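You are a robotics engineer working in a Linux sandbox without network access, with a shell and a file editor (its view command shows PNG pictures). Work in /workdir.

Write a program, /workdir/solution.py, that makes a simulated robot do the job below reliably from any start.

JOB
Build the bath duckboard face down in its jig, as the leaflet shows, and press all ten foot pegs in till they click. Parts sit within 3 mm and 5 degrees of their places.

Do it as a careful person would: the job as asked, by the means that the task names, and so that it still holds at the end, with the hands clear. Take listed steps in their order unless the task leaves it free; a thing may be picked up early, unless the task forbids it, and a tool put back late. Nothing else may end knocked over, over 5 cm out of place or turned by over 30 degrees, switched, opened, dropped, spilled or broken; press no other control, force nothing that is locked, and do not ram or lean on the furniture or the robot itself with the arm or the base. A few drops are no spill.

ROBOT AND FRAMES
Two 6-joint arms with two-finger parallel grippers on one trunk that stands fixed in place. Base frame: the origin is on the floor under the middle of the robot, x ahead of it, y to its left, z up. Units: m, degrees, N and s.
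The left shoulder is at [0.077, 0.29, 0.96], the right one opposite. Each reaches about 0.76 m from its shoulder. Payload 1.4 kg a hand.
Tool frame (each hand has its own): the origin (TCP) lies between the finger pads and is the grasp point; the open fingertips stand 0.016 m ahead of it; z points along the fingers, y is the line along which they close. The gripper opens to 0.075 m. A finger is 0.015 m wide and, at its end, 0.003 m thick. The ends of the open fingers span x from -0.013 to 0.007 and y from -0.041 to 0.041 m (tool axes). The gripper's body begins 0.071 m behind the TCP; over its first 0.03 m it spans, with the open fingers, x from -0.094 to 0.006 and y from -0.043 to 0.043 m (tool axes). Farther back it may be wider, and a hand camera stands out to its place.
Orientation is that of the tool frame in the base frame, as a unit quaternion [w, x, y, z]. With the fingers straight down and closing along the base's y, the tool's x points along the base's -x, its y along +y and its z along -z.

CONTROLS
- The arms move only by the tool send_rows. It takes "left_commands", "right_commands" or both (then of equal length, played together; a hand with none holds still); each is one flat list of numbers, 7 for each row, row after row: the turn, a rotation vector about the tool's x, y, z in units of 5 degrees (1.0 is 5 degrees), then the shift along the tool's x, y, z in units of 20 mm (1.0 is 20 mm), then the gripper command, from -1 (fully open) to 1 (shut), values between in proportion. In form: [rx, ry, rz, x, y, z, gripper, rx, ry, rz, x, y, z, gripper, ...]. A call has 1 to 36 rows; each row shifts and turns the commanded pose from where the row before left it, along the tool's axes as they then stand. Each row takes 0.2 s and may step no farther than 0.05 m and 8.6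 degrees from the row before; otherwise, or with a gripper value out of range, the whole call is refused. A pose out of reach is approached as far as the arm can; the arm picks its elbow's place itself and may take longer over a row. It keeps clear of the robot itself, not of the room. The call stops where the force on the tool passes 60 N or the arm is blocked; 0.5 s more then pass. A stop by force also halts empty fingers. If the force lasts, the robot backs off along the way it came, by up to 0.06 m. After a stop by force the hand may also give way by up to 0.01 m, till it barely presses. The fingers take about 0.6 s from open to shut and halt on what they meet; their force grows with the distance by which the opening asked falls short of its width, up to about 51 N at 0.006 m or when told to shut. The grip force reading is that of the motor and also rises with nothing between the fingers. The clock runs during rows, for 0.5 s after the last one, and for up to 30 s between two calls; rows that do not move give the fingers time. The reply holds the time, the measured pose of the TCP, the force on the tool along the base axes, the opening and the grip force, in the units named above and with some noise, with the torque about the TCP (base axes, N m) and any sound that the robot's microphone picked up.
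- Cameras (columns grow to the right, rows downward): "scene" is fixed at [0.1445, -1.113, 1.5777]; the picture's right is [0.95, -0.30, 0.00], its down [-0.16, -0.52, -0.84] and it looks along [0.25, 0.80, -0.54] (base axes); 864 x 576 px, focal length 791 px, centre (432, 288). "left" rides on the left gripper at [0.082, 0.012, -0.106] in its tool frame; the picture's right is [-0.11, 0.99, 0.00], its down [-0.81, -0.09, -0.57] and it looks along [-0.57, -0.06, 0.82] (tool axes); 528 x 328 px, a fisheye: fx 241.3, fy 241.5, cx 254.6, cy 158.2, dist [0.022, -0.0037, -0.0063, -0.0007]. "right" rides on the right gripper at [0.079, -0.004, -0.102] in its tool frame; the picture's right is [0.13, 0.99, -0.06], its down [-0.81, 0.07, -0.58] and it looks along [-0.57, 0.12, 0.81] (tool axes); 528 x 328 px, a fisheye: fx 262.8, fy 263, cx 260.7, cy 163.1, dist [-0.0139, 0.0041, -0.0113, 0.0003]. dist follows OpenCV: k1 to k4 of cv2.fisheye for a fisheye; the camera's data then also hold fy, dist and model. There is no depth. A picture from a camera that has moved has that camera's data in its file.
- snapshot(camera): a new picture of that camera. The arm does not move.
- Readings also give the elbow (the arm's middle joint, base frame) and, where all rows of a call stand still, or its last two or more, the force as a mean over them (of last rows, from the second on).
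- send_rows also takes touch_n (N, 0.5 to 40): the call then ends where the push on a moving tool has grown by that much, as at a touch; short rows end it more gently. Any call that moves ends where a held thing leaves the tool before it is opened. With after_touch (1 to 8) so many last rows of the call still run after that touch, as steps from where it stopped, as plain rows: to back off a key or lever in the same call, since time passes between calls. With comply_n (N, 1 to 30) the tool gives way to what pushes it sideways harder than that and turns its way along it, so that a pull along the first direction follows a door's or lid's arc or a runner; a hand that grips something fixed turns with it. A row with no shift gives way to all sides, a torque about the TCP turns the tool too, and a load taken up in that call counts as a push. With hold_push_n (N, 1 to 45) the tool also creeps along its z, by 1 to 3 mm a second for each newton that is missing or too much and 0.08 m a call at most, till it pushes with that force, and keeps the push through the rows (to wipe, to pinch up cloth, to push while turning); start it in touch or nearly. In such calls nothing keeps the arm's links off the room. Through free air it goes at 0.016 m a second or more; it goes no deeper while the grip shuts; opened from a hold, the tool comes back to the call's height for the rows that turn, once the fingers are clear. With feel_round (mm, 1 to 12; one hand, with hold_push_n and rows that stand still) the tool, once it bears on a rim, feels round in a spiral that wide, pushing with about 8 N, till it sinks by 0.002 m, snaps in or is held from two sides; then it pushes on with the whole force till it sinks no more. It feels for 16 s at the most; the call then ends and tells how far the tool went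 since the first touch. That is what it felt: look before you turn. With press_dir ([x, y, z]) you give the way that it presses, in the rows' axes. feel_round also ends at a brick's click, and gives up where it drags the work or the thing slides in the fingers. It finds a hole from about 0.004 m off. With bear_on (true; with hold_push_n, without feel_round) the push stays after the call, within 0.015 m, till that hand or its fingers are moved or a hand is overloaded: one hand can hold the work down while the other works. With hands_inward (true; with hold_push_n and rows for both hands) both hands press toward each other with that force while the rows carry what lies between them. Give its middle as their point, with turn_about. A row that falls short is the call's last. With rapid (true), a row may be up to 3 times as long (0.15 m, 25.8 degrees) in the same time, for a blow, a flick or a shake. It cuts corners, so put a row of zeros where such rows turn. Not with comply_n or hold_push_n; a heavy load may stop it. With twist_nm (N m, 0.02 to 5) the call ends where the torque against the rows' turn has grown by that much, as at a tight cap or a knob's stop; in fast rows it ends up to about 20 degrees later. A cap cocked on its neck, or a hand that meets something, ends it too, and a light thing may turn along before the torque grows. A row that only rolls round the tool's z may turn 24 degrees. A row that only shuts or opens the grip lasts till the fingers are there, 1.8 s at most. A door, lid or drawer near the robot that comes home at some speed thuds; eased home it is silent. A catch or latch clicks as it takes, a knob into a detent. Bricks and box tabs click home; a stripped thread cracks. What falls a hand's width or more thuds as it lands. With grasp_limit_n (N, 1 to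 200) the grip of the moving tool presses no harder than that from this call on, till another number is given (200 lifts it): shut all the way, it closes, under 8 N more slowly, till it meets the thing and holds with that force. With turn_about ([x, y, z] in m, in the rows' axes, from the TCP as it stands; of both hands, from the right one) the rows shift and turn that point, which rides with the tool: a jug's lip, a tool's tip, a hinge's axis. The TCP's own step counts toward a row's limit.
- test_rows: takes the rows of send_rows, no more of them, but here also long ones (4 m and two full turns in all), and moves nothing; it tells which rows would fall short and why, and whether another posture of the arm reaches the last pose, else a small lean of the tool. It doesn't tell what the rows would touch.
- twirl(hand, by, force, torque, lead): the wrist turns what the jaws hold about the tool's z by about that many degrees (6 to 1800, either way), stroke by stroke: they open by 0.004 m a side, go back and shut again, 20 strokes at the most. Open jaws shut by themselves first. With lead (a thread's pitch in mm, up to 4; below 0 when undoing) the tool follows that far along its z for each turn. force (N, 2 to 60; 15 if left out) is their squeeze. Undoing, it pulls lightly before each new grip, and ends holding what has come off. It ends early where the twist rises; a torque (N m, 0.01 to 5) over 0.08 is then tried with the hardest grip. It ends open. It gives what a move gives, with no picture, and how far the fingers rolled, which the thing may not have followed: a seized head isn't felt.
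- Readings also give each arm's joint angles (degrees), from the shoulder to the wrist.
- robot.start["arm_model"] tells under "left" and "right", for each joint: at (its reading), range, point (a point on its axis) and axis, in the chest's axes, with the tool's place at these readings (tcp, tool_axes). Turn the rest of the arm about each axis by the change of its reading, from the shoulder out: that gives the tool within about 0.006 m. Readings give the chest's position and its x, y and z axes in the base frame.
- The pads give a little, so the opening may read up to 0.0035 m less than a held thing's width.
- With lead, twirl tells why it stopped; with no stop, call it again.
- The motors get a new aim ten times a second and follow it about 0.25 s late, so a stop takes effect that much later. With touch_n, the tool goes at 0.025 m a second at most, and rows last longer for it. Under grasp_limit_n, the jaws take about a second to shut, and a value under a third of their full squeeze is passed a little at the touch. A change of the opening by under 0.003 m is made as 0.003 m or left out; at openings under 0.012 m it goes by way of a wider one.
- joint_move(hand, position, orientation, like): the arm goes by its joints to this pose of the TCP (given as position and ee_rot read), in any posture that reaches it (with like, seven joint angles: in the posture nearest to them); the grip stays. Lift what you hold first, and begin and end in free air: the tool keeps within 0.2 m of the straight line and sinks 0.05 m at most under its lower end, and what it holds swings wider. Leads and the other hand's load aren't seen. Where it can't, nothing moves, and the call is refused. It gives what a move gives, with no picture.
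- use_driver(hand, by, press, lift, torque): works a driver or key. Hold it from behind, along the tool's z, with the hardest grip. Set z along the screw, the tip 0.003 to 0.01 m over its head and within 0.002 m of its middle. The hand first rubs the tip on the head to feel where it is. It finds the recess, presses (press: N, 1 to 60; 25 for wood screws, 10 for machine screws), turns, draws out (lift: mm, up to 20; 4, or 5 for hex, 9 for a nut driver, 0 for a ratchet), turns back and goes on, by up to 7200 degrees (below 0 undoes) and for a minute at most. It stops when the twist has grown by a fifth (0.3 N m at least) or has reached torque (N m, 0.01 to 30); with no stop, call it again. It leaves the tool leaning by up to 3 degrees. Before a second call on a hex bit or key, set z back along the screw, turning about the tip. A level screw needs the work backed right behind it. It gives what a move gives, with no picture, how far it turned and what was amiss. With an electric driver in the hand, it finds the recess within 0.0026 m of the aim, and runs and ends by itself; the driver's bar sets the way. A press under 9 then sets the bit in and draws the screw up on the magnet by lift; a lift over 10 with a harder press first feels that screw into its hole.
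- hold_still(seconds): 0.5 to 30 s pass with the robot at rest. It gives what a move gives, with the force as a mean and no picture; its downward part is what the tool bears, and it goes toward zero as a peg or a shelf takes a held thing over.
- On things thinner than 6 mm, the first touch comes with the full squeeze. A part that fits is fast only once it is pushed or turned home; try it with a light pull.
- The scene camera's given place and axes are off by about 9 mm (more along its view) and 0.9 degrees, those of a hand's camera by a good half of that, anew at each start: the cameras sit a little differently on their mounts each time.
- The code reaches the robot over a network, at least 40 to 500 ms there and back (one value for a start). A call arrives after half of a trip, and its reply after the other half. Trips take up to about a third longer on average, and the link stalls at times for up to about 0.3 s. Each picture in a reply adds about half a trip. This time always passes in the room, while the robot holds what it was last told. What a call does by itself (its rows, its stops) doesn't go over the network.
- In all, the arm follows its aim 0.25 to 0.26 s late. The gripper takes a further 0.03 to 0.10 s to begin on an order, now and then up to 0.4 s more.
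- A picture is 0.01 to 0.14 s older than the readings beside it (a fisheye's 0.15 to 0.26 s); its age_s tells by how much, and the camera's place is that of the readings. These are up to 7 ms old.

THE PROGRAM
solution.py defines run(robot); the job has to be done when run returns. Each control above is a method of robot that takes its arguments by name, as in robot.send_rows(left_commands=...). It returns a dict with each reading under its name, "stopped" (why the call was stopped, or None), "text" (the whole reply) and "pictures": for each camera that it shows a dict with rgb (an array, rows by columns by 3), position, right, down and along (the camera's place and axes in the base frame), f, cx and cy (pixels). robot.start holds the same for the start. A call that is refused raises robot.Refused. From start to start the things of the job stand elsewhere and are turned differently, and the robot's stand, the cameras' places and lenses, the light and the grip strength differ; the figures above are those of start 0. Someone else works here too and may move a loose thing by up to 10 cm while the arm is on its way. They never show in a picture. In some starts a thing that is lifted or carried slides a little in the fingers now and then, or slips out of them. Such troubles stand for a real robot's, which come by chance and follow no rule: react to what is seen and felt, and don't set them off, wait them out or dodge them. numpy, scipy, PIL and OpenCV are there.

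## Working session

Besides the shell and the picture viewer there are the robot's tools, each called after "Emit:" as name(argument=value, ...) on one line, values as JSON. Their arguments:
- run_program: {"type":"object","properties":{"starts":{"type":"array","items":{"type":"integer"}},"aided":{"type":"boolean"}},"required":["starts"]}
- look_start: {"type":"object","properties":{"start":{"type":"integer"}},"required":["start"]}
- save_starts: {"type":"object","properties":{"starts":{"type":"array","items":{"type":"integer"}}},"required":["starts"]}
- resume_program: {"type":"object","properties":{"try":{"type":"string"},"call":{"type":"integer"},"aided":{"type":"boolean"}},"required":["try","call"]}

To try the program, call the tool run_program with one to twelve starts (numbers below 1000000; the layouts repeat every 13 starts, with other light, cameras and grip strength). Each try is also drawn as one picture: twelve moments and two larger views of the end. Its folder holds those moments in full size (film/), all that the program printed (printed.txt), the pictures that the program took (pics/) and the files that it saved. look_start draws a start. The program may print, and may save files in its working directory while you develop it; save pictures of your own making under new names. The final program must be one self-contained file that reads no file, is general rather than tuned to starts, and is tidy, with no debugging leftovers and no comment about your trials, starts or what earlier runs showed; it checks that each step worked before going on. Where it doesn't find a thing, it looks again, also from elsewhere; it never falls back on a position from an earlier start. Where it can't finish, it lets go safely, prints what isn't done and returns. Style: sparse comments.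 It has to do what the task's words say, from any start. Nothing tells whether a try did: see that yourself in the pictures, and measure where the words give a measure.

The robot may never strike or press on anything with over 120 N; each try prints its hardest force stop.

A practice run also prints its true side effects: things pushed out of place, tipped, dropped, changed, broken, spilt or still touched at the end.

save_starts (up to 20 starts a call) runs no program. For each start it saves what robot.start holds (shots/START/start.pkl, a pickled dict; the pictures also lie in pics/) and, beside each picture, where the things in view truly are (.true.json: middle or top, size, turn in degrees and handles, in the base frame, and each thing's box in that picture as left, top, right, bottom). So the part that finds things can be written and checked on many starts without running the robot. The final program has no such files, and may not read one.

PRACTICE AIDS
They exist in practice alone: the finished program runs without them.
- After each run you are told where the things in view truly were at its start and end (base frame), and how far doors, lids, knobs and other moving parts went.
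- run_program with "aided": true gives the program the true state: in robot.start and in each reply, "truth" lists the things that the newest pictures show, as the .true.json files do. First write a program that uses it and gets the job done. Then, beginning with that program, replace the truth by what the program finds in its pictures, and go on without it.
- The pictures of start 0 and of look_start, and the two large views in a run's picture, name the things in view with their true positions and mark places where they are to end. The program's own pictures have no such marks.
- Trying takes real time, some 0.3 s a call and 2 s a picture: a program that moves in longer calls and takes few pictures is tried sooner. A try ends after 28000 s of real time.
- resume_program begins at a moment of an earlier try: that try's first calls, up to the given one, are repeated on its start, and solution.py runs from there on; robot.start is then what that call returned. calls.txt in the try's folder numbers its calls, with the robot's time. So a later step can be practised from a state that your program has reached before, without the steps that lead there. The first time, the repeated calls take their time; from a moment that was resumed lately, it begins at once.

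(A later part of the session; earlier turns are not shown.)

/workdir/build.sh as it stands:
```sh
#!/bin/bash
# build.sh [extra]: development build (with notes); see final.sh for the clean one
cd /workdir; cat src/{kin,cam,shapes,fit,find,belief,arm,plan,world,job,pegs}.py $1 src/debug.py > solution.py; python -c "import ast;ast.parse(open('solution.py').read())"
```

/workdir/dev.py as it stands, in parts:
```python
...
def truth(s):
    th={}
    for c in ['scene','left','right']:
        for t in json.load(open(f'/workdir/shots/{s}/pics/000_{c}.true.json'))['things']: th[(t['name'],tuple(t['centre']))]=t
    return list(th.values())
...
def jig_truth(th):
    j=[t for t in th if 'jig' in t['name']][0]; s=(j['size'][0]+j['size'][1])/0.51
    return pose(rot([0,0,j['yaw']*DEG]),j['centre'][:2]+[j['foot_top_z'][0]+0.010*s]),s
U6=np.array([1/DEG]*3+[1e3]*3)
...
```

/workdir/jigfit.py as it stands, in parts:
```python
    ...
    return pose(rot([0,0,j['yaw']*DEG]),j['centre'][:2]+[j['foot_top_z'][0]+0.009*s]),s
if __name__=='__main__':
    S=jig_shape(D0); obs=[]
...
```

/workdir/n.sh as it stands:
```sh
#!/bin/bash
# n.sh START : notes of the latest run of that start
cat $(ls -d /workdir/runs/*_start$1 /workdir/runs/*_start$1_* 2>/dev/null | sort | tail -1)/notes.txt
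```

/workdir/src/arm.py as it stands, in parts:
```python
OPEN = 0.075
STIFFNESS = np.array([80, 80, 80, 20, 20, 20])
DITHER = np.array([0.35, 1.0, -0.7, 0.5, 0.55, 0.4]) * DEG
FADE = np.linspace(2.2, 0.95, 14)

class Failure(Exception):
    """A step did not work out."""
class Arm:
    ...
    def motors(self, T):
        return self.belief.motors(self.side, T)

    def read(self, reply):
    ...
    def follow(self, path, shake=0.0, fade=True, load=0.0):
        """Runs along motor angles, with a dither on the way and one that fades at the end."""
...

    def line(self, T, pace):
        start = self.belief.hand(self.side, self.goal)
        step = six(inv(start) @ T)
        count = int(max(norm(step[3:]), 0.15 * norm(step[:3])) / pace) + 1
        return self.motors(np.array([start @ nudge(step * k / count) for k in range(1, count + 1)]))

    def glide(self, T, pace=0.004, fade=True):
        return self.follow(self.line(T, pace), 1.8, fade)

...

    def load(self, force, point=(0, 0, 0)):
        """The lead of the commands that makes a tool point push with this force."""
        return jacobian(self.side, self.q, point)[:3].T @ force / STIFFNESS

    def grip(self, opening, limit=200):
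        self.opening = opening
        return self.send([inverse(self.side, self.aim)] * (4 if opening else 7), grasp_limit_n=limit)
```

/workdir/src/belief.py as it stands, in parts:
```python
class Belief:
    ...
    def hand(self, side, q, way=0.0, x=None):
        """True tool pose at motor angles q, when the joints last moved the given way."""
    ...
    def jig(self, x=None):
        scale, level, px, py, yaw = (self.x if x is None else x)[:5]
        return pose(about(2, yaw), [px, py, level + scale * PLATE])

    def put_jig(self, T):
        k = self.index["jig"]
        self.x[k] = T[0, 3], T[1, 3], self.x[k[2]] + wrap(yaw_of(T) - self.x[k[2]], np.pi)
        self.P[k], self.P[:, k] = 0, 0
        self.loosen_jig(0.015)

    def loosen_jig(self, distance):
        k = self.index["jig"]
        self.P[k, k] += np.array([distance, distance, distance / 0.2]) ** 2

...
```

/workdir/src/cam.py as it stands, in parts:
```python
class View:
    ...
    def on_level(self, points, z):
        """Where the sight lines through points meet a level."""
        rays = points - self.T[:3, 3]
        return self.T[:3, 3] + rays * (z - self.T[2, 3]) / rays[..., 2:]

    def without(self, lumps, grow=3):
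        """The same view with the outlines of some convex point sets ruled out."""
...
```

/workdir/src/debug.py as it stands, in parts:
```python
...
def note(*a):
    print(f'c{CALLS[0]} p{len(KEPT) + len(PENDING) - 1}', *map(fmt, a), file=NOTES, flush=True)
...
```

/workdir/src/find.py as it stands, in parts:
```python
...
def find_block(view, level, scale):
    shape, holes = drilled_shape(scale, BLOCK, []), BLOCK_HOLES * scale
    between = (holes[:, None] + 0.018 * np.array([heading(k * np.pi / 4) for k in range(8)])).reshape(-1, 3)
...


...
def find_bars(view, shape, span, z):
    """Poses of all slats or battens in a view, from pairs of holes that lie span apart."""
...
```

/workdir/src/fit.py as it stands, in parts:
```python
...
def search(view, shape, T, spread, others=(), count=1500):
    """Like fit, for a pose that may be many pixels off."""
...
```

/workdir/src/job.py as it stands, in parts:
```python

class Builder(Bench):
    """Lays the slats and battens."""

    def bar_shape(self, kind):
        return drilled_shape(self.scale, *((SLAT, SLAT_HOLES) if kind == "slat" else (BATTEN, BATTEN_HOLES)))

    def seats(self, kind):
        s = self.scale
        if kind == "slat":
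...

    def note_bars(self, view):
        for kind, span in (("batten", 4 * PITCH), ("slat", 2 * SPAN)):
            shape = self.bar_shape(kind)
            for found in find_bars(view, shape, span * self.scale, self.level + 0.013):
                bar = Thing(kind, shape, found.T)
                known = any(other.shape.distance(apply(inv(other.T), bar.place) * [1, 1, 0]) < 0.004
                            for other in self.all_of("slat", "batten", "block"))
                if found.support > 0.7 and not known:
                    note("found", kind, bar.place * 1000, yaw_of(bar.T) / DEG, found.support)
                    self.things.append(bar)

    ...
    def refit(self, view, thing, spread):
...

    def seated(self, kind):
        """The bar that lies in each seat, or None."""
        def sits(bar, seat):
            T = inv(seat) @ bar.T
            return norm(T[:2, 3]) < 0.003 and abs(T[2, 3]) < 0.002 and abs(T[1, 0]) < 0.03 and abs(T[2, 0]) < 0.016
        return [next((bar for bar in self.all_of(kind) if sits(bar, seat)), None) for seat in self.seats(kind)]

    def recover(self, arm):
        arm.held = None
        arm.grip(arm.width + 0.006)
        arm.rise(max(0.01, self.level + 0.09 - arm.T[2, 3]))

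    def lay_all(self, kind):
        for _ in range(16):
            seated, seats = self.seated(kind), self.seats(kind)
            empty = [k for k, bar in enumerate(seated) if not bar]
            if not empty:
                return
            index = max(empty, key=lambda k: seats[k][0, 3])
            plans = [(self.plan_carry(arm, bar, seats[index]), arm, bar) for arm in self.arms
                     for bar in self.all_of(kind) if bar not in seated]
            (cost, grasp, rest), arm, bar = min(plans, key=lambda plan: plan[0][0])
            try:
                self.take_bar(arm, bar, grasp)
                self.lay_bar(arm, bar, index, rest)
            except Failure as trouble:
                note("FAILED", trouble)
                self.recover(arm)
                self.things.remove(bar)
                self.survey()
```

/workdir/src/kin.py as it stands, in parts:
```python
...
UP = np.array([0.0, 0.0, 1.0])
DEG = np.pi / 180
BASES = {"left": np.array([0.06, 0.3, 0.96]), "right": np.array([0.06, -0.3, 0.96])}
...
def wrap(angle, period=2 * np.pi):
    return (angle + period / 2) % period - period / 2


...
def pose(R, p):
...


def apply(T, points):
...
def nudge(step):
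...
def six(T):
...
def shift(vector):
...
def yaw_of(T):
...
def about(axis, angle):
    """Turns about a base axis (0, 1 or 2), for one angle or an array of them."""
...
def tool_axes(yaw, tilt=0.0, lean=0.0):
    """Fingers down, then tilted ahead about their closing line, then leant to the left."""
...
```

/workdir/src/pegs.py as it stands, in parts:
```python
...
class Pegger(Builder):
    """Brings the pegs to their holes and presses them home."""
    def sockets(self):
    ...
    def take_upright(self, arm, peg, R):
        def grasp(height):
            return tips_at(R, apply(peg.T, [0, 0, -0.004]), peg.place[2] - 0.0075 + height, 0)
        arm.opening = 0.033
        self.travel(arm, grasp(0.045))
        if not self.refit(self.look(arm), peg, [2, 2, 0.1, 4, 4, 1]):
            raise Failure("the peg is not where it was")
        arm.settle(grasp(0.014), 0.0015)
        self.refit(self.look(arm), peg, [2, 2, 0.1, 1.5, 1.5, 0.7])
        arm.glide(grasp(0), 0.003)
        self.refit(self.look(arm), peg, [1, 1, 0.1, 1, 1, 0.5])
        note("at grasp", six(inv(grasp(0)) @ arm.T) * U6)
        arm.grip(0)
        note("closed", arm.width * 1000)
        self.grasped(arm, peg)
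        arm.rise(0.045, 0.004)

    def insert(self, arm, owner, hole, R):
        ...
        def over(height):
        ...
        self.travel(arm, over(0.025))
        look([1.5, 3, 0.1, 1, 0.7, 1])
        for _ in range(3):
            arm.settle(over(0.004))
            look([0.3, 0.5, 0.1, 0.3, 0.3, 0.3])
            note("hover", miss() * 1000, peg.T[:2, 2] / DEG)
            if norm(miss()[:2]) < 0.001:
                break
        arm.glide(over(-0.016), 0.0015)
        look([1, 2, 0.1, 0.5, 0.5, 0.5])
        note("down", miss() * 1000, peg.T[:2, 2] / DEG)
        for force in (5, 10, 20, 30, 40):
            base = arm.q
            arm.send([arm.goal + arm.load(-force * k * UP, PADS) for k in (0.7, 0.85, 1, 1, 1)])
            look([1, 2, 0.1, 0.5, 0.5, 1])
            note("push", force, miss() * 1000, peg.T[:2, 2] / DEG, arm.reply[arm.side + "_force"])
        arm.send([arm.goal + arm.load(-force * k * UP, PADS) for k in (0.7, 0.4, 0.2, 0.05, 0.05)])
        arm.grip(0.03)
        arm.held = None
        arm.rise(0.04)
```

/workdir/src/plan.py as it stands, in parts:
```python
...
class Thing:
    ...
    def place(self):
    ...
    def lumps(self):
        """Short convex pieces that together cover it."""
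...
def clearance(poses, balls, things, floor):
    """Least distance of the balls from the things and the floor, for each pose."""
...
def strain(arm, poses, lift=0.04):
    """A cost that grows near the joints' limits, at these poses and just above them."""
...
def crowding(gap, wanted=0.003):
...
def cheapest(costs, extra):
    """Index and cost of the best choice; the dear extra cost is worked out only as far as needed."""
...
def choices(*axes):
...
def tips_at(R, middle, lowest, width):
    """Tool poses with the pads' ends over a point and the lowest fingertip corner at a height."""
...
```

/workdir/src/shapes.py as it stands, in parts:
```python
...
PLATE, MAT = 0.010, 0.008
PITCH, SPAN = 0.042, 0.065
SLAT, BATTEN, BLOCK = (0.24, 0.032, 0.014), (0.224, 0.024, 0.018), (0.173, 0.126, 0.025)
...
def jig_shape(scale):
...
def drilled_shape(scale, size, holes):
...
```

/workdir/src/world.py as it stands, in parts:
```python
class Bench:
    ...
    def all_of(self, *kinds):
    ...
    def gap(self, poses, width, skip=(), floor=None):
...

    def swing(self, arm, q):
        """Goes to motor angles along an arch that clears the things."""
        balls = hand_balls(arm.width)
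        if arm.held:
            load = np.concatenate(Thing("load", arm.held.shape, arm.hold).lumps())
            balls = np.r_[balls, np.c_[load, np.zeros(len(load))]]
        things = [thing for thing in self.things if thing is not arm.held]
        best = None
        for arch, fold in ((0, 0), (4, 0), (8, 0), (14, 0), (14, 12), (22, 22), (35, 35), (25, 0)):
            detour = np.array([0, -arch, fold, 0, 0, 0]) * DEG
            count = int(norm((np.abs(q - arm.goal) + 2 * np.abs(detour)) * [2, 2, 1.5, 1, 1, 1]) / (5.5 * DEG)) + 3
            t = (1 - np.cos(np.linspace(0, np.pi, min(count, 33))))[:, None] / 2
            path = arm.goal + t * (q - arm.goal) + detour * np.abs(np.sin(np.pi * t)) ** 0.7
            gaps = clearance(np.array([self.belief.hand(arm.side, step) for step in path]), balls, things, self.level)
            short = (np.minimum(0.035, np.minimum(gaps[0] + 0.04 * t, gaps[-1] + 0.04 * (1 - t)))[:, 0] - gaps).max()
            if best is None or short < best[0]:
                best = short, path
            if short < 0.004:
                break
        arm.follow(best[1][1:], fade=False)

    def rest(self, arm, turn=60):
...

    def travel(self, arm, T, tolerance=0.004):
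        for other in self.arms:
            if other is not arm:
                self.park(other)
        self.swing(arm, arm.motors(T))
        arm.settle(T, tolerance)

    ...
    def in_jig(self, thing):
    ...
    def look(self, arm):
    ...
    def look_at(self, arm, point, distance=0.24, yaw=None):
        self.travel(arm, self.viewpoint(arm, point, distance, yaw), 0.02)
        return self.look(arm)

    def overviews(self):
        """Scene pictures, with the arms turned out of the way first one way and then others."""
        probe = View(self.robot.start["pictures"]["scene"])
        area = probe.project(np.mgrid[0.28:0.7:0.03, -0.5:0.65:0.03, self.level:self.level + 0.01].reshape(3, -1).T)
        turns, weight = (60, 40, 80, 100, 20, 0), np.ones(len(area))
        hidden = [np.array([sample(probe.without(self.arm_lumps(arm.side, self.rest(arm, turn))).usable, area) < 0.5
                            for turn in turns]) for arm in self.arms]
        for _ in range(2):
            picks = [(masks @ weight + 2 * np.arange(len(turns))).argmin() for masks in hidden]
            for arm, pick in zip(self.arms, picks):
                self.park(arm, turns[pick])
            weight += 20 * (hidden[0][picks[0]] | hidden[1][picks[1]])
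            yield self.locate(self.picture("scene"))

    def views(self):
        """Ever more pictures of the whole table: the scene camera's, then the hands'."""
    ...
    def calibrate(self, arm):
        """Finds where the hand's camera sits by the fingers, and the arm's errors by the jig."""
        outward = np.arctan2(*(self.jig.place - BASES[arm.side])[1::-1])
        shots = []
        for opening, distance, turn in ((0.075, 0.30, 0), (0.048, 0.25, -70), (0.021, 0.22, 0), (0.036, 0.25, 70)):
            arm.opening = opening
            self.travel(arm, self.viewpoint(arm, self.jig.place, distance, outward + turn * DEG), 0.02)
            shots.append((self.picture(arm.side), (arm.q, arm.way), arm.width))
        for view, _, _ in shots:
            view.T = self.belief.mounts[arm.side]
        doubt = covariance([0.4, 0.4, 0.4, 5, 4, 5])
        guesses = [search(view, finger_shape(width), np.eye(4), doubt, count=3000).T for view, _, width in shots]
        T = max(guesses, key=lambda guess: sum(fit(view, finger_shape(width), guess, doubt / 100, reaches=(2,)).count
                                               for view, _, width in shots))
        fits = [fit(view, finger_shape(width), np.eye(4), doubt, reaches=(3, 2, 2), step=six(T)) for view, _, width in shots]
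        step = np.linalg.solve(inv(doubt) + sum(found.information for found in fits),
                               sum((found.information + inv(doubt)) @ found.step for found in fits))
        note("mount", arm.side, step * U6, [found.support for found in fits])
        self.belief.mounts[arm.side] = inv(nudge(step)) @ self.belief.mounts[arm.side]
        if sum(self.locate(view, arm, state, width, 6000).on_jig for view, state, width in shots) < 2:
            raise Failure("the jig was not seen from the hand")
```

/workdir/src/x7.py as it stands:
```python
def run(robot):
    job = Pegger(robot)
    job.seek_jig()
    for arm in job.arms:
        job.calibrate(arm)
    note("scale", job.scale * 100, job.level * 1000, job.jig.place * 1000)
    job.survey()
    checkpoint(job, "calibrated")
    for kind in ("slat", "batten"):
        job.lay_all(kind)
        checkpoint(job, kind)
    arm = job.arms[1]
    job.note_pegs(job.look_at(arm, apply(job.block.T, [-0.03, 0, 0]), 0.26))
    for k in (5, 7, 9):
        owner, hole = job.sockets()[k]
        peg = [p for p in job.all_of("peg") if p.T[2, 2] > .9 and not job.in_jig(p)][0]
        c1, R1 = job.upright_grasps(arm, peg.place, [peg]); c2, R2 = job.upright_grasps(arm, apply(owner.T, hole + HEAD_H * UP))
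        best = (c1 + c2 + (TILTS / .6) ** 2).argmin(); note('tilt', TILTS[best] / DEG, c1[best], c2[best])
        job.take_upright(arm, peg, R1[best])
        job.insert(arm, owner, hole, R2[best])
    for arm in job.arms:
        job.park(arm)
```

Emit:
run_program(starts=[3,6,7,9])

```text
start 3: the program ran to its end; ended at 207 s after 61 calls; force stops 0; side effects: none; picture: runs/013_start3/film.png
truly, at the start (base frame, m): duckboard jig middle [0.531, 0.046, 0.76], turned -89.0 degrees; cypress slat middle [0.541, 0.242, 0.752], turned 178.0 degrees; cypress slat middle [0.541, 0.296, 0.752], turned 175.0 degrees; cypress slat middle [0.554, 0.355, 0.752], turned 175.0 degrees; cypress slat middle [0.543, 0.419, 0.752], turned -7.0 degrees; cypress slat middle [0.551, 0.473, 0.752], turned 172.0 degrees; notched batten middle [0.514, -0.13, 0.754], turned 93.0 degrees; notched batten middle [0.483, -0.181, 0.754], turned -89.0 degrees; foot peg middle [0.397, -0.232, 0.765], turned 77.0 degrees; foot peg middle [0.393, -0.279, 0.765], turned -137.0 degrees; foot peg middle [0.39, -0.325, 0.765], turned -61.0 degrees; foot peg middle [0.443, -0.235, 0.765], turned -13.0 degrees; foot peg middle [0.439, -0.282, 0.765], turned -65.0 degrees; foot peg middle [0.435, -0.329, 0.765], turned -20.0 degrees; foot peg middle [0.583, -0.232, 0.753], turned 177.0 degrees; foot peg middle [0.506, -0.372, 0.753], turned -122.0 degrees
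truly, at the end (base frame, m): duckboard jig middle [0.531, 0.046, 0.76], turned -89.0 degrees; cypress slat middle [0.541, 0.242, 0.752], turned 178.0 degrees; cypress slat middle [0.541, 0.296, 0.752], turned 175.0 degrees; cypress slat middle [0.554, 0.355, 0.752], turned 175.0 degrees; cypress slat middle [0.543, 0.419, 0.752], turned -7.0 degrees; cypress slat middle [0.551, 0.473, 0.752], turned 172.0 degrees; notched batten middle [0.514, -0.13, 0.754], turned 93.0 degrees; notched batten middle [0.483, -0.181, 0.754], turned -89.0 degrees; foot peg middle [0.397, -0.232, 0.765], turned 77.0 degrees; foot peg middle [0.393, -0.279, 0.765], turned -137.0 degrees; foot peg middle [0.39, -0.325, 0.765], turned -61.0 degrees; foot peg middle [0.443, -0.235, 0.765], turned -13.0 degrees; foot peg middle [0.439, -0.282, 0.765], turned -65.0 degrees; foot peg middle [0.435, -0.329, 0.765], turned -20.0 degrees; foot peg middle [0.583, -0.232, 0.753], turned 177.0 degrees; foot peg middle [0.506, -0.372, 0.753], turned -122.0 degrees

start 6: the program ran to its end; ended at 199 s after 61 calls; force stops 0; side effects: none; picture: runs/013_start6/film.png
truly, at the start (base frame, m): duckboard jig middle [0.512, 0.114, 0.753], turned -84.0 degrees; cypress slat middle [0.495, 0.279, 0.745], turned -180.0 degrees; cypress slat middle [0.517, 0.338, 0.745], turned 178.0 degrees; cypress slat middle [0.489, 0.402, 0.745], turned -180.0 degrees; cypress slat middle [0.498, 0.449, 0.745], turned 180.0 degrees; cypress slat middle [0.491, 0.502, 0.745], turned -178.0 degrees; notched batten middle [0.518, -0.056, 0.747], turned 92.0 degrees; notched batten middle [0.529, -0.097, 0.747], turned -85.0 degrees; foot peg middle [0.431, -0.163, 0.757], turned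 97.0 degrees; foot peg middle [0.433, -0.207, 0.757], turned -81.0 degrees; foot peg middle [0.435, -0.251, 0.757], turned -88.0 degrees; foot peg middle [0.474, -0.162, 0.757], turned -51.0 degrees; foot peg middle [0.476, -0.205, 0.757], turned 176.0 degrees; foot peg middle [0.478, -0.249, 0.757], turned -88.0 degrees; foot peg middle [0.652, -0.142, 0.746], turned 171.0 degrees; foot peg middle [0.548, -0.33, 0.739], turned -29.0 degrees
truly, at the end (base frame, m): duckboard jig middle [0.512, 0.114, 0.753], turned -84.0 degrees; cypress slat middle [0.495, 0.279, 0.745], turned -180.0 degrees; cypress slat middle [0.517, 0.338, 0.745], turned 178.0 degrees; cypress slat middle [0.489, 0.402, 0.745], turned -180.0 degrees; cypress slat middle [0.498, 0.449, 0.745], turned 180.0 degrees; cypress slat middle [0.491, 0.502, 0.745], turned -178.0 degrees; notched batten middle [0.518, -0.056, 0.747], turned 92.0 degrees; notched batten middle [0.529, -0.097, 0.747], turned -85.0 degrees; foot peg middle [0.431, -0.163, 0.757], turned 97.0 degrees; foot peg middle [0.433, -0.207, 0.757], turned -81.0 degrees; foot peg middle [0.435, -0.251, 0.757], turned -88.0 degrees; foot peg middle [0.474, -0.162, 0.757], turned -51.0 degrees; foot peg middle [0.476, -0.205, 0.757], turned 176.0 degrees; foot peg middle [0.478, -0.249, 0.757], turned -88.0 degrees; foot peg middle [0.652, -0.142, 0.746], turned 171.0 degrees; foot peg middle [0.548, -0.33, 0.739], turned -29.0 degrees

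start 7: the program ran to its end; ended at 201 s after 61 calls; force stops 0; side effects: none; picture: runs/013_start7/film.png
truly, at the start (base frame, m): duckboard jig middle [0.534, 0.099, 0.764], turned -95.0 degrees; cypress slat middle [0.525, 0.31, 0.755], turned 6.0 degrees; cypress slat middle [0.511, 0.364, 0.755], turned -178.0 degrees; cypress slat middle [0.519, 0.418, 0.755], turned -175.0 degrees; cypress slat middle [0.506, 0.483, 0.755], turned -3.0 degrees; cypress slat middle [0.424, 0.529, 0.755], turned -2.0 degrees; notched batten middle [0.286, -0.043, 0.749], turned -54.0 degrees; notched batten middle [0.535, -0.103, 0.757], turned 96.0 degrees; foot peg middle [0.414, -0.186, 0.767], turned -77.0 degrees; foot peg middle [0.438, -0.221, 0.768], turned -88.0 degrees; foot peg middle [0.44, -0.267, 0.768], turned 126.0 degrees; foot peg middle [0.481, -0.172, 0.768], turned 11.0 degrees; foot peg middle [0.483, -0.219, 0.768], turned 98.0 degrees; foot peg middle [0.485, -0.265, 0.768], turned -120.0 degrees; foot peg middle [0.64, -0.14, 0.757], turned 122.0 degrees; foot peg middle [0.608, -0.177, 0.757], turned 176.0 degrees
truly, at the end (base frame, m): duckboard jig middle [0.534, 0.099, 0.764], turned -95.0 degrees; cypress slat middle [0.525, 0.31, 0.755], turned 6.0 degrees; cypress slat middle [0.511, 0.364, 0.755], turned -178.0 degrees; cypress slat middle [0.519, 0.418, 0.755], turned -175.0 degrees; cypress slat middle [0.506, 0.483, 0.755], turned -3.0 degrees; cypress slat middle [0.424, 0.529, 0.755], turned -2.0 degrees; notched batten middle [0.286, -0.043, 0.749], turned -54.0 degrees; notched batten middle [0.535, -0.103, 0.757], turned 96.0 degrees; foot peg middle [0.414, -0.186, 0.767], turned -77.0 degrees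; foot peg middle [0.438, -0.221, 0.768], turned -88.0 degrees; foot peg middle [0.44, -0.267, 0.768], turned 126.0 degrees; foot peg middle [0.481, -0.172, 0.768], turned 11.0 degrees; foot peg middle [0.483, -0.219, 0.768], turned 98.0 degrees; foot peg middle [0.485, -0.265, 0.768], turned -120.0 degrees; foot peg middle [0.64, -0.14, 0.757], turned 122.0 degrees; foot peg middle [0.608, -0.177, 0.757], turned 176.0 degrees

start 9: the program ran to its end; ended at 215 s after 61 calls; force stops 0; side effects: none; picture: runs/013_start9/film.png
truly, at the start (base frame, m): duckboard jig middle [0.559, 0.102, 0.754], turned -163.0 degrees; cypress slat middle [0.536, 0.286, 0.745], turned -173.0 degrees; cypress slat middle [0.538, 0.338, 0.745], turned -176.0 degrees; cypress slat middle [0.536, 0.396, 0.745], turned -177.0 degrees; cypress slat middle [0.531, 0.449, 0.745], turned -174.0 degrees; cypress slat middle [0.519, 0.502, 0.745], turned -172.0 degrees; notched batten middle [0.584, -0.081, 0.747], turned 104.0 degrees; notched batten middle [0.588, -0.145, 0.747], turned 100.0 degrees; foot peg middle [0.516, -0.199, 0.758], turned 69.0 degrees; foot peg middle [0.522, -0.245, 0.758], turned -104.0 degrees; foot peg middle [0.511, -0.301, 0.758], turned -12.0 degrees; foot peg middle [0.56, -0.193, 0.758], turned 80.0 degrees; foot peg middle [0.567, -0.238, 0.758], turned -58.0 degrees; foot peg middle [0.574, -0.284, 0.758], turned -96.0 degrees; foot peg middle [0.706, -0.238, 0.747], turned -31.0 degrees; foot peg middle [0.635, -0.302, 0.747], turned 169.0 degrees
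truly, at the end (base frame, m): duckboard jig middle [0.559, 0.102, 0.754], turned -163.0 degrees; cypress slat middle [0.536, 0.286, 0.745], turned -173.0 degrees; cypress slat middle [0.538, 0.338, 0.745], turned -176.0 degrees; cypress slat middle [0.536, 0.396, 0.745], turned -177.0 degrees; cypress slat middle [0.531, 0.449, 0.745], turned -174.0 degrees; cypress slat middle [0.519, 0.502, 0.745], turned -172.0 degrees; notched batten middle [0.584, -0.081, 0.747], turned 104.0 degrees; notched batten middle [0.588, -0.145, 0.747], turned 100.0 degrees; foot peg middle [0.516, -0.199, 0.758], turned 69.0 degrees; foot peg middle [0.522, -0.245, 0.758], turned -104.0 degrees; foot peg middle [0.511, -0.301, 0.758], turned -12.0 degrees; foot peg middle [0.56, -0.193, 0.758], turned 80.0 degrees; foot peg middle [0.567, -0.238, 0.758], turned -58.0 degrees; foot peg middle [0.574, -0.284, 0.758], turned -96.0 degrees; foot peg middle [0.706, -0.238, 0.747], turned -31.0 degrees; foot peg middle [0.635, -0.302, 0.747], turned 169.0 degrees
```

```bash
cd /workdir; for s in 3 6 7 9; do ./n.sh $s; done | sort -k3,3 -s
```

```text
c11 p-1 A14 [0.64 0.81 0.67 0.09 0.09 0.20 0.16 0.10 0.07]
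c11 p-1 A14 [0.58 0.47 1.3 0.06 0.13 0.14 0.16 0.08 0.09]
c11 p-1 A14 [0.73 0.93 1.1 0.12 0.12 0.28 0.25 0.14 0.12]
c11 p-1 A14 [0.99 0.95 1.5 0.11 0.26 0.42 0.35 0.11 0.07]
c21 p-1 B8 [0.74 0.85 0.97 0.10 0.11 0.19 0.17 0.09 0.07]
c21 p-1 B8 [0.62 0.80 0.84 0.10 0.10 0.21 0.14 0.07 0.11]
c21 p-1 B8 [0.98 0.84 1.5 0.09 0.26 0.52 0.29 0.13 0.10]
c21 p-1 B8 [1.7 1.00 2.5 0.12 0.21 0.54 0.27 0.12 0.14]
c31 p-1 C14 [0.68 0.53 0.89 0.07 0.16 0.24 0.14 0.07 0.06]
c31 p-1 C14 [0.64 0.79 1.9 0.09 0.24 0.22 0.14 0.10 0.09]
c31 p-1 C14 [0.99 0.94 1.9 0.10 0.21 0.27 0.10 0.11 0.08]
c31 p-1 C14 [0.60 1.0 1.9 0.14 0.32 0.29 0.21 0.09 0.12]
c41 p-1 D12 [0.73 0.70 0.54 0.08 0.09 0.16 0.18 0.09 0.10]
c41 p-1 D12 [0.57 0.55 1.3 0.07 0.15 0.27 0.21 0.08 0.13]
c41 p-1 D12 [1.0 0.52 2.0 0.08 0.21 0.35 0.24 0.09 0.10]
c41 p-1 D12 [1.1 0.56 2.3 0.06 0.29 0.48 0.29 0.05 0.09]
c51 p-1 E10 [0.78 0.49 1.4 0.06 0.14 0.25 0.26 0.10 0.07]
c51 p-1 E10 [0.53 0.42 1.3 0.05 0.19 0.29 0.24 0.11 0.11]
c51 p-1 E10 [0.57 0.58 1.9 0.08 0.20 0.40 0.33 0.09 0.08]
c51 p-1 E10 [0.89 0.80 2.5 0.09 0.24 0.40 0.34 0.05 0.12]
c61 p-1 F10 [0.53 0.88 1.4 0.10 0.12 0.24 0.21 0.08 0.09]
c61 p-1 F10 [0.91 1.0 1.3 0.12 0.13 0.33 0.22 0.13 0.08]
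c61 p-1 F10 [0.98 1.0 1.8 0.13 0.24 0.48 0.33 0.09 0.10]
c61 p-1 F10 [1.8 1.2 2.5 0.12 0.32 0.63 0.31 0.08 0.12]
c61 p-1 real 124.26 cpu 0.41
c61 p-1 real 120.78 cpu 0.41
c61 p-1 real 125.00 cpu 0.40
c61 p-1 real 129.24 cpu 0.39
```

```bash
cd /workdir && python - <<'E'
s=open('src/arm.py').read()
s=s.replace("[0.35, 1.0, -0.7, 0.5, 0.55, 0.4]","[0.52, 0.85, -0.72, 0.6, -0.55, 0.4]").replace("np.linspace(2.2, 0.95, 14)","np.linspace(2.5, 0.9, 10)")
a=s.index('    def line');b=s.index('    def load')
s=s[:a]+'''    def glide(self, *poses, pace=0.004, fade=True, push=0.0):
        """Goes through poses in straight lines, bearing down by push newtons."""
        start, path = self.belief.hand(self.side, self.goal), []
        for T in poses:
            step = six(inv(start) @ T)
            count = int(max(norm(step[3:]), 0.15 * norm(step[:3])) / pace) + 1
            path += [start @ nudge(step * k / count) for k in range(1, count + 1)]
            start = T
        return self.follow(self.motors(np.array(path)), 1.9, fade, self.load(-push * UP))

    def learn(self):
        """In free air, takes note of how far the joints hang off their commands."""
        self.bias += 0.55 * np.clip(self.q - self.goal, -DEG, DEG)

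    def settle(self, T):
        self.glide(T, pace=0.006)
        self.learn()

    def rise(self, height, pace=0.006):
        self.goal = self.q
        self.glide(self.T, shift(height * UP) @ self.T, pace=pace, fade=False)

'''+s[b:]
s=s.replace("(4 if opening else 7)","(2 if opening else 5)")
open('src/arm.py','w').write(s)
s=open('src/world.py').read()
s=s.replace("def swing(self, arm, q):","def swing(self, arm, q, fade=False):").replace("arm.follow(best[1][1:], fade=False)","arm.follow(best[1][1:], fade=fade)")
s=s.replace("def travel(self, arm, T, tolerance=0.004):","def travel(self, arm, T):").replace('''        self.swing(arm, arm.motors(T))
        arm.settle(T, tolerance)''','''        self.swing(arm, arm.motors(T), fade=True)
        arm.learn()''').replace("distance, yaw), 0.02)","distance, yaw))").replace("turn * DEG), 0.02)","turn * DEG))")
s=s.replace("/ (5.5 * DEG)) + 3","/ (7 * DEG)) + 3")
s=s.replace('''    def overviews(self):''','''    def refit(self, view, thing, spread, least=0.6):
        others = [other for other in self.all_of("jig", "block", "slat", "batten", "peg") if other is not thing]
        found = search(view, thing.shape, thing.T, spread, others, 300)
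        note("  refit", thing.kind, found.support, found.count, found.step * U6)
        if found.support > least and found.count > 15:
            thing.T = found.T
        return thing.T is found.T

    def see_held(self, arm, spread):
        view = self.look(arm)
        arm.held.T = arm.T @ arm.hold
        if not self.refit(view, arm.held, spread, 0.7) and not self.refit(view, arm.held, [4, 10, 2, 6, 2, 4]):
            raise Failure("it is not in the hand as it should be")
        arm.hold = inv(arm.T) @ arm.held.T
        return view

    def hover(self, arm, thing, grasp, spread):
        """Stops above a thing and makes sure of its place; grasp gives the tool's pose for it."""
        self.travel(arm, shift(0.033 * UP) @ grasp())
        for _ in range(3):
            if not self.refit(self.look(arm), thing, spread):
                raise Failure("it is not where it was")
            if norm((grasp() - arm.T)[:2, 3]) < 0.004 and norm(six(inv(arm.T) @ grasp())[:3]) < 3 * DEG:
                return
            arm.settle(shift(0.025 * UP) @ grasp())

    def let_go(self, arm, room=0.007):
        arm.held = None
        arm.grip(min(arm.width + room, OPEN))
        arm.rise(max(0.01, self.level + 0.08 - arm.T[2, 3]))

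    def overviews(self):''')
open('src/world.py','w').write(s)
s=open('src/job.py').read()
a=s.index('    def note_bars')
s=s[:a]+'''    def seated(self, kind):
        """The bar that lies in each seat, or None."""
        def sits(bar, seat):
            T = inv(seat) @ bar.T
            return norm(T[:2, 3]) < 0.003 and T[2, 3] + 0.1 * abs(T[2, 0]) < 0.0026 and abs(T[1, 0]) < 0.03
        return [next((bar for bar in self.all_of(kind) if sits(bar, seat)), None) for seat in self.seats(kind)]

    def loose(self, kind):
        return [bar for bar in self.all_of(kind) if bar not in self.seated(kind)]

    def note_bars(self, view):
        for kind, span in (("batten", 4 * PITCH), ("slat", 2 * SPAN)):
            shape = self.bar_shape(kind)
            for height in (0.013,) if view.dist is None else (0.013, 0.035):
                for found in find_bars(view, shape, span * self.scale, self.level + height):
                    bar = Thing(kind, shape, found.T)
                    if view.dist is None and self.in_jig(bar):
                        bar.T[:3, 3] = view.on_level(bar.place, self.seats(kind)[0][2, 3] + 0.006)
                    known = any(norm((other.place - bar.place)[:2]) < 0.05 and abs((inv(other.T) @ bar.T)[1, 3]) < 0.016
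                                and abs(other.T[:3, 0] @ bar.T[:3, 0]) > 0.98 for other in self.all_of("slat", "batten"))
                    if found.support > 0.75 and not known and bar.place[0] < 0.72:
                        note("found", kind, bar.place * 1000, yaw_of(bar.T) / DEG, found.support)
                        self.things.append(bar)

    def note_block(self, view):
        found = find_block(view.without(self.jig.lumps()), self.level, self.scale)
        note("block", found.support, found.count, found.T[:3, 3] * 1000, yaw_of(found.T) / DEG)
        if found.support > 0.7 and found.count > 32:
            T = pose(about(2, wrap(yaw_of(found.T), np.pi)), view.on_level(found.T[:3, 3], self.level + BLOCK[2] * self.scale))
            self.block = Thing("block", drilled_shape(self.scale, BLOCK, []), T)
            self.things.append(self.block)

    def survey(self, kind):
        """Finds the loose bars anew, till one of this kind is among them."""
        stale = self.loose("slat") + self.loose("batten")
        self.things = [thing for thing in self.things if thing not in stale]
        for number, view in enumerate(self.views()):
            if not self.block:
                self.note_block(view)
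            self.note_bars(view)
            if len(self.all_of(kind)) >= len(self.seats(kind)) or (number and self.loose(kind)):
                return
        raise Failure(f"no {kind} was found")

    def plan_carry(self, arm, bar, start, seat, rolls):
        """The best way from a pose to a seat: its cost, the tool in the bar's frame and the bar in the seat's."""
        _, half, height = bar.shape.boxes[0, 3:] * [1, 1, 2]
        flip, tilt, along, end, roll = choices([0, np.pi], np.arange(-25, 46, 5) * DEG, np.arange(-0.08, 0.081, 0.01),
                                               [0, np.pi], np.array(rolls) * DEG)
        grasps = tips_at(tool_axes(flip, tilt), np.outer(along, [1, 0, 0]), -0.011, 0)
        rests = pose(about(0, roll) @ about(2, end), np.c_[0 * roll, -0.7 * height * np.sin(roll),
                                                           half * np.abs(np.sin(roll)) + height * (np.cos(roll) - 1)])
        takes, puts = start @ grasps, seat @ rests @ grasps
        costs = strain(arm, takes) + strain(arm, puts) + (along / 0.04) ** 2 + (tilt / (30 * DEG)) ** 2 + np.abs(roll) / (4 * DEG)
        best, cost = cheapest(costs, lambda some: crowding(self.gap(takes[some], 2 * half + 0.006, [bar], self.level - MAT - 0.002))
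                              + crowding(self.gap(puts[some], 2 * half + 0.003, [bar], self.level - MAT - 0.002)))
        return (np.inf, None, None) if best is None else (cost, grasps[best], rests[best])

    def best_carry(self, bar, start, seat, rolls=range(-24, 25, 4)):
        return min((Carry(*self.plan_carry(arm, bar, start, seat, rolls), arm, bar) for arm in self.arms), key=cost_of)

    def lay_bys(self, bar):
        """Free places on the table between the arms."""
        poses = [pose(about(2, yaw * DEG), [x, y, self.level - MAT + 2 * bar.shape.boxes[0, 5]])
                 for x, y, yaw in itertools.product((0.33, 0.28), (0.0, 0.1, -0.1), (90, 70, 110))]
        balls = np.c_[np.linspace(-0.12, 0.12, 13), np.zeros((13, 2)), np.full(13, 0.035)]
        return [T for T in poses if clearance(T, balls, [thing for thing in self.things if thing is not bar], 0) > 0][:3]

    def take_bar(self, arm, bar, grasp):
        width = 2 * bar.shape.boxes[0, 4]
        arm.opening = max(np.arange(0.018, 0.005, -0.002) + width,
                          key=lambda opening: min(self.gap(bar.T @ grasp, opening, [bar], 0), (opening - width) / 2))
        self.hover(arm, bar, lambda: bar.T @ grasp, [3, 1.5, 2, 5, 5, 4])
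        arm.glide(shift(0.016 * UP) @ bar.T @ grasp, bar.T @ grasp)
        note("at grasp", six(inv(bar.T @ grasp) @ arm.T) * U6, "open", arm.opening * 1000)
        arm.grip(0)
        note("closed", arm.width * 1000, width * 1000)
        if not -0.005 < arm.width - width < 0.003:
            raise Failure("the fingers did not close on it")
        arm.held, arm.hold = bar, inv(arm.T) @ bar.T
        arm.rise(0.035)

    def set_down(self, arm, T):
        self.travel(arm, shift(0.035 * UP) @ T @ inv(arm.hold))
        arm.glide(shift(-0.002 * UP) @ T @ inv(arm.hold))
        arm.held.T = T
        self.let_go(arm, 0.012)

    def seat_bar(self, arm, bar, index, rest):
        def goal(height):
            return shift(height * UP) @ self.seats(bar.kind)[index] @ rest

        def miss():
            self.belief.loosen_jig(0.0003)
            self.see_held(arm, [0.3, 1, 0.3, 1, 0.5, 1])
            note("miss", six(inv(goal(0)) @ bar.T) * U6)
            return six(inv(goal(0)) @ bar.T)

        self.travel(arm, goal(0.03) @ inv(arm.hold))
        self.see_held(arm, [1.5, 3, 1.5, 2, 2, 2])
        for _ in range(3):
            for _ in range(3):
                arm.settle(goal(0.011) @ inv(arm.hold))
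                error = miss()
                if norm((bar.T - goal(0))[:2, 3]) + 0.1 * abs(error[2]) < 0.002:
                    break
            lead = np.zeros(6)
            for number in range(5):
                arm.glide(goal(-0.005) @ nudge(lead) @ inv(arm.hold), pace=0.002, push=1.0 * (number > 0))
                error = miss()
                if (bar.T - goal(0))[2, 3] + 0.1 * abs(error[1]) < 0.002:
                    break
                lead = np.clip(0.6 * lead - 1.3 * error * [0, 0, 1, 1, 1, 0], -LEAD, LEAD)
            else:
                continue
            break
        self.let_go(arm)
        self.refit(self.look(arm), bar, [4, 1, 1, 2, 2, 2])
        note("LEFT", six(inv(self.seats(bar.kind)[index]) @ bar.T @ pose(about(2, yaw_of(rest)), np.zeros(3))) * U6)

    def recover(self, arm):
        """Puts down what the hand still holds, and draws the hand back."""
        with contextlib.suppress(Failure):
            if arm.held and arm.width > 0.003:
                low = np.concatenate(Thing("load", arm.held.shape, arm.T @ arm.hold).lumps())[:, 2].min()
                arm.goal = arm.q
                arm.glide(shift(min(self.level - low, 0) * UP) @ arm.T, fade=False)
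        with contextlib.suppress(Failure):
            self.let_go(arm, 0.012)

    def next_carry(self, kind):
        """The carry to do next, and its seat's number or else the pose of a lay-by."""
        seats, bars = self.seats(kind), self.loose(kind)
        empty = [k for k, bar in enumerate(self.seated(kind)) if not bar]
        index = max(empty, key=lambda k: seats[k][0, 3])
        astray = [bar for bar in bars if self.in_jig(bar)]
        if astray:
            bars = [max(astray, key=lambda bar: bar.place[2])]
            index = min(empty, key=lambda k: norm(seats[k][:3, 3] - bars[0].place))
        options = [(self.best_carry(bar, bar.T, seats[index]), 0, index) for bar in bars]
        if min(carry.cost for carry, _, _ in options) > 4:
            options += [(self.best_carry(bar, bar.T, T, [0]), 3 + self.best_carry(bar, T, seats[index]).cost, T)
                        for bar in bars for T in self.lay_bys(bar)]
        carry, onward, goal = min(options, key=lambda option: option[0].cost + option[1])
        note("plan", kind, index, carry.arm.side, carry.cost, onward, *([] if carry.grasp is None else ["tilt", -np.arcsin(carry.grasp[2, 0]) / DEG, "along", carry.grasp[0, 3], "roll", np.arccos(carry.rest[2, 2]) / DEG]))
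        if not np.isfinite(carry.cost + onward):
            raise Failure(f"no {kind} is within reach")
        return carry, goal

    def lay_all(self, kind):
        for _ in range(10 + 3 * len(self.seats(kind))):
            if all(self.seated(kind)):
                return
            if not self.loose(kind):
                self.survey(kind)
            (_, grasp, rest, arm, bar), goal = self.next_carry(kind)
            try:
                self.take_bar(arm, bar, grasp)
                if isinstance(goal, int):
                    self.seat_bar(arm, bar, goal, rest)
                else:
                    self.set_down(arm, goal @ rest)
            except Failure as trouble:
                note("FAILED", trouble, arm.width * 1000)
                self.recover(arm)
                self.survey(kind)
        raise Failure(f"not every {kind} is seated")
'''
s=s.replace('''class Builder(Bench):''','''Carry = collections.namedtuple("Carry", "cost grasp rest arm bar")
LEAD = np.array([0.03, 0.03, 0.03, 0.005, 0.005, 0.005])


def cost_of(plan):
    return plan[0]


class Builder(Bench):''')
open('src/job.py','w').write(s)
s=open('src/pegs.py').read()
a=s.index('        self.travel(arm, grasp(0.045))');b=s.index('        self.refit(self.look(arm), peg, [1, 1, 0.1, 1, 1, 0.5])')
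s=s[:a]+'''        self.hover(arm, peg, grasp, [2, 2, 0.1, 4, 4, 1])
        arm.glide(grasp(0.014), grasp())
'''+s[b:]
s=s.replace("def grasp(height):","def grasp(height=0.0):").replace("over(-0.016), 0.0015","over(-0.016), pace=0.002").replace("            base = arm.q\n","")
open('src/pegs.py','w').write(s)
s=open('src/x7.py').read().replace("    job.survey()\n","")
s=s.replace("for k in (5, 7, 9):","for k in np.argsort([norm(apply(o.T, h) - BASES['right']) for o, h in job.sockets()])[[0, 3, 6]]:")
open('src/x7.py','w').write(s)
E
cat > sim.py <<'E'
# offline stand-in built from the true places, for checking the planners
from dev import *
def bench(s):
    class R: start=start(s)
    j=Pegger(R); th=truth(s); Tj,sc=jig_truth(th); j.belief.x[:2]=sc,Tj[2,3]-.01*sc; j.belief.put_jig(Tj)
    j.jig=Thing('jig',jig_shape(sc),j.belief.jig()); j.things.append(j.jig)
    for t in th:
        k=t['name'].split()[-1]
        if k in('slat','batten'): j.things.append(Thing(k,j.bar_shape(k),pose(about(2,(t['yaw']+90*(k=='batten'))*DEG),t['centre'][:2]+[t['foot_top_z'][1]])))
    for a in j.arms: a.q=a.goal=j.rest(a)
    return j
if __name__=='__main__':
  import dev,time
  for s in range(13):
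    j=bench(s); out=[]; dev.note=lambda *a:out.append(a); t0=time.time()
    for kind in('slat','batten'):
        try:
          while not all(j.seated(kind)):
            c,g=j.next_carry(kind); c.bar.T=j.seats(kind)[g] if isinstance(g,int) else g
        except Failure as e: print(e)
    print(s,' | '.join(f"{a[3][0]} {a[4]:.1f}{'R' if a[5] else ''} "+' '.join(f'{x*k:.0f}' for x,k in zip(a[7::2],(1,100,1))) for a in out),round(time.time()-t0))
E
python sim.py; ./build.sh src/x7.py
```

```text
0 l 6.5 -20 2 16 | l 3.4 40 3 4 | l 1.2 30 1 0 | l 0.4 15 1 0 | l 0.1 5 1 0 | r 1.1 30 1 0 | r 2.9 45 -4 0 5
1 l 3.9 45 2 4 | l 2.1 40 2 0 | l 1.4 30 1 0 | l 1.0 25 1 0 | l 0.7 20 -0 0 | r 6.1 35 3 16 | r 0.4 10 1 0 4
2 r 4.4 45 3 4 | l 0.3R 15 1 0 | r 1.4 -15 2 0 | l 0.4R 20 -0 0 | r 0.5 15 -1 0 | l 3.2 40 2 4 | l 1.2 30 1 0 | r 0.8 20 2 0 | r 0.2 10 -0 0 10
3 l 4.6 45 2 8 | l 1.9 40 -2 0 | l 0.5 20 0 0 | l 0.1 5 1 0 | l 0.2 10 1 0 | r 0.5 20 -0 0 | r 2.0 40 3 0 6
4 l 0.4 -5 -0 0 | l 0.3 0 0 0 | l 0.3 0 -0 0 | l 0.3 0 -0 0 | l 0.3 0 0 0 | l 0.5 15 0 0 | l 1.1 25 2 0 2
5 l 0.4 10 1 0 | l 0.2 0 -0 0 | l 0.2 0 0 0 | l 0.2 0 -0 0 | l 0.2 0 -0 0 | l 0.3 5 0 0 | l 1.0 25 0 0 2
6 l 1.8 35 2 0 | l 0.6 15 0 0 | l 0.3 0 -0 0 | l 0.3 0 -0 0 | l 0.3 5 -0 0 | r 1.1 25 -1 0 | l 1.1 25 2 0 3
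7 l 4.8 0 0 16 | l 1.6 -5 1 4 | l 0.0 0 -0 0 | l 0.0 5 -0 0 | l 0.0 5 0 0 | l 0.1 10 -0 0 | r 1.0 30 0 0 3
8 l 0.2 -5 -0 0 | l 0.1 0 0 0 | l 0.1 0 -0 0 | l 0.1 0 -0 0 | l 0.1 0 -0 0 | l 0.2 5 0 0 | l 0.4 15 0 0 2
9 l 1.4 30 2 0 | l 0.7 25 0 0 | l 0.3 15 1 0 | l 0.1 10 0 0 | l 0.1 5 1 0 | r 0.4R 15 1 0 | l 1.9 40 2 0 | r 3.1 40 2 4 3
10 l 0.6 -10 -1 0 | l 0.2 10 0 0 | l 0.1 5 -0 0 | l 0.2 10 0 0 | l 0.3 15 0 0 | l 0.2 10 0 0 | l 0.5 20 0 0 2
11 l 2.1 -10 1 4 | l 0.5 -5 -0 0 | l 0.3 0 -0 0 | l 0.3 0 -0 0 | l 0.4 5 -0 0 | l 0.3 5 1 0 | r 1.1 25 -1 0 3
12 l 0.2R 10 1 0 | r 2.7 45 -2 0 | l 4.6 35 2 8 | l 1.7 35 -2 0 | l 0.4 15 0 0 | l 0.8 20 2 0 | l 1.6 35 2 0 | r 0.3 10 1 0 11
```

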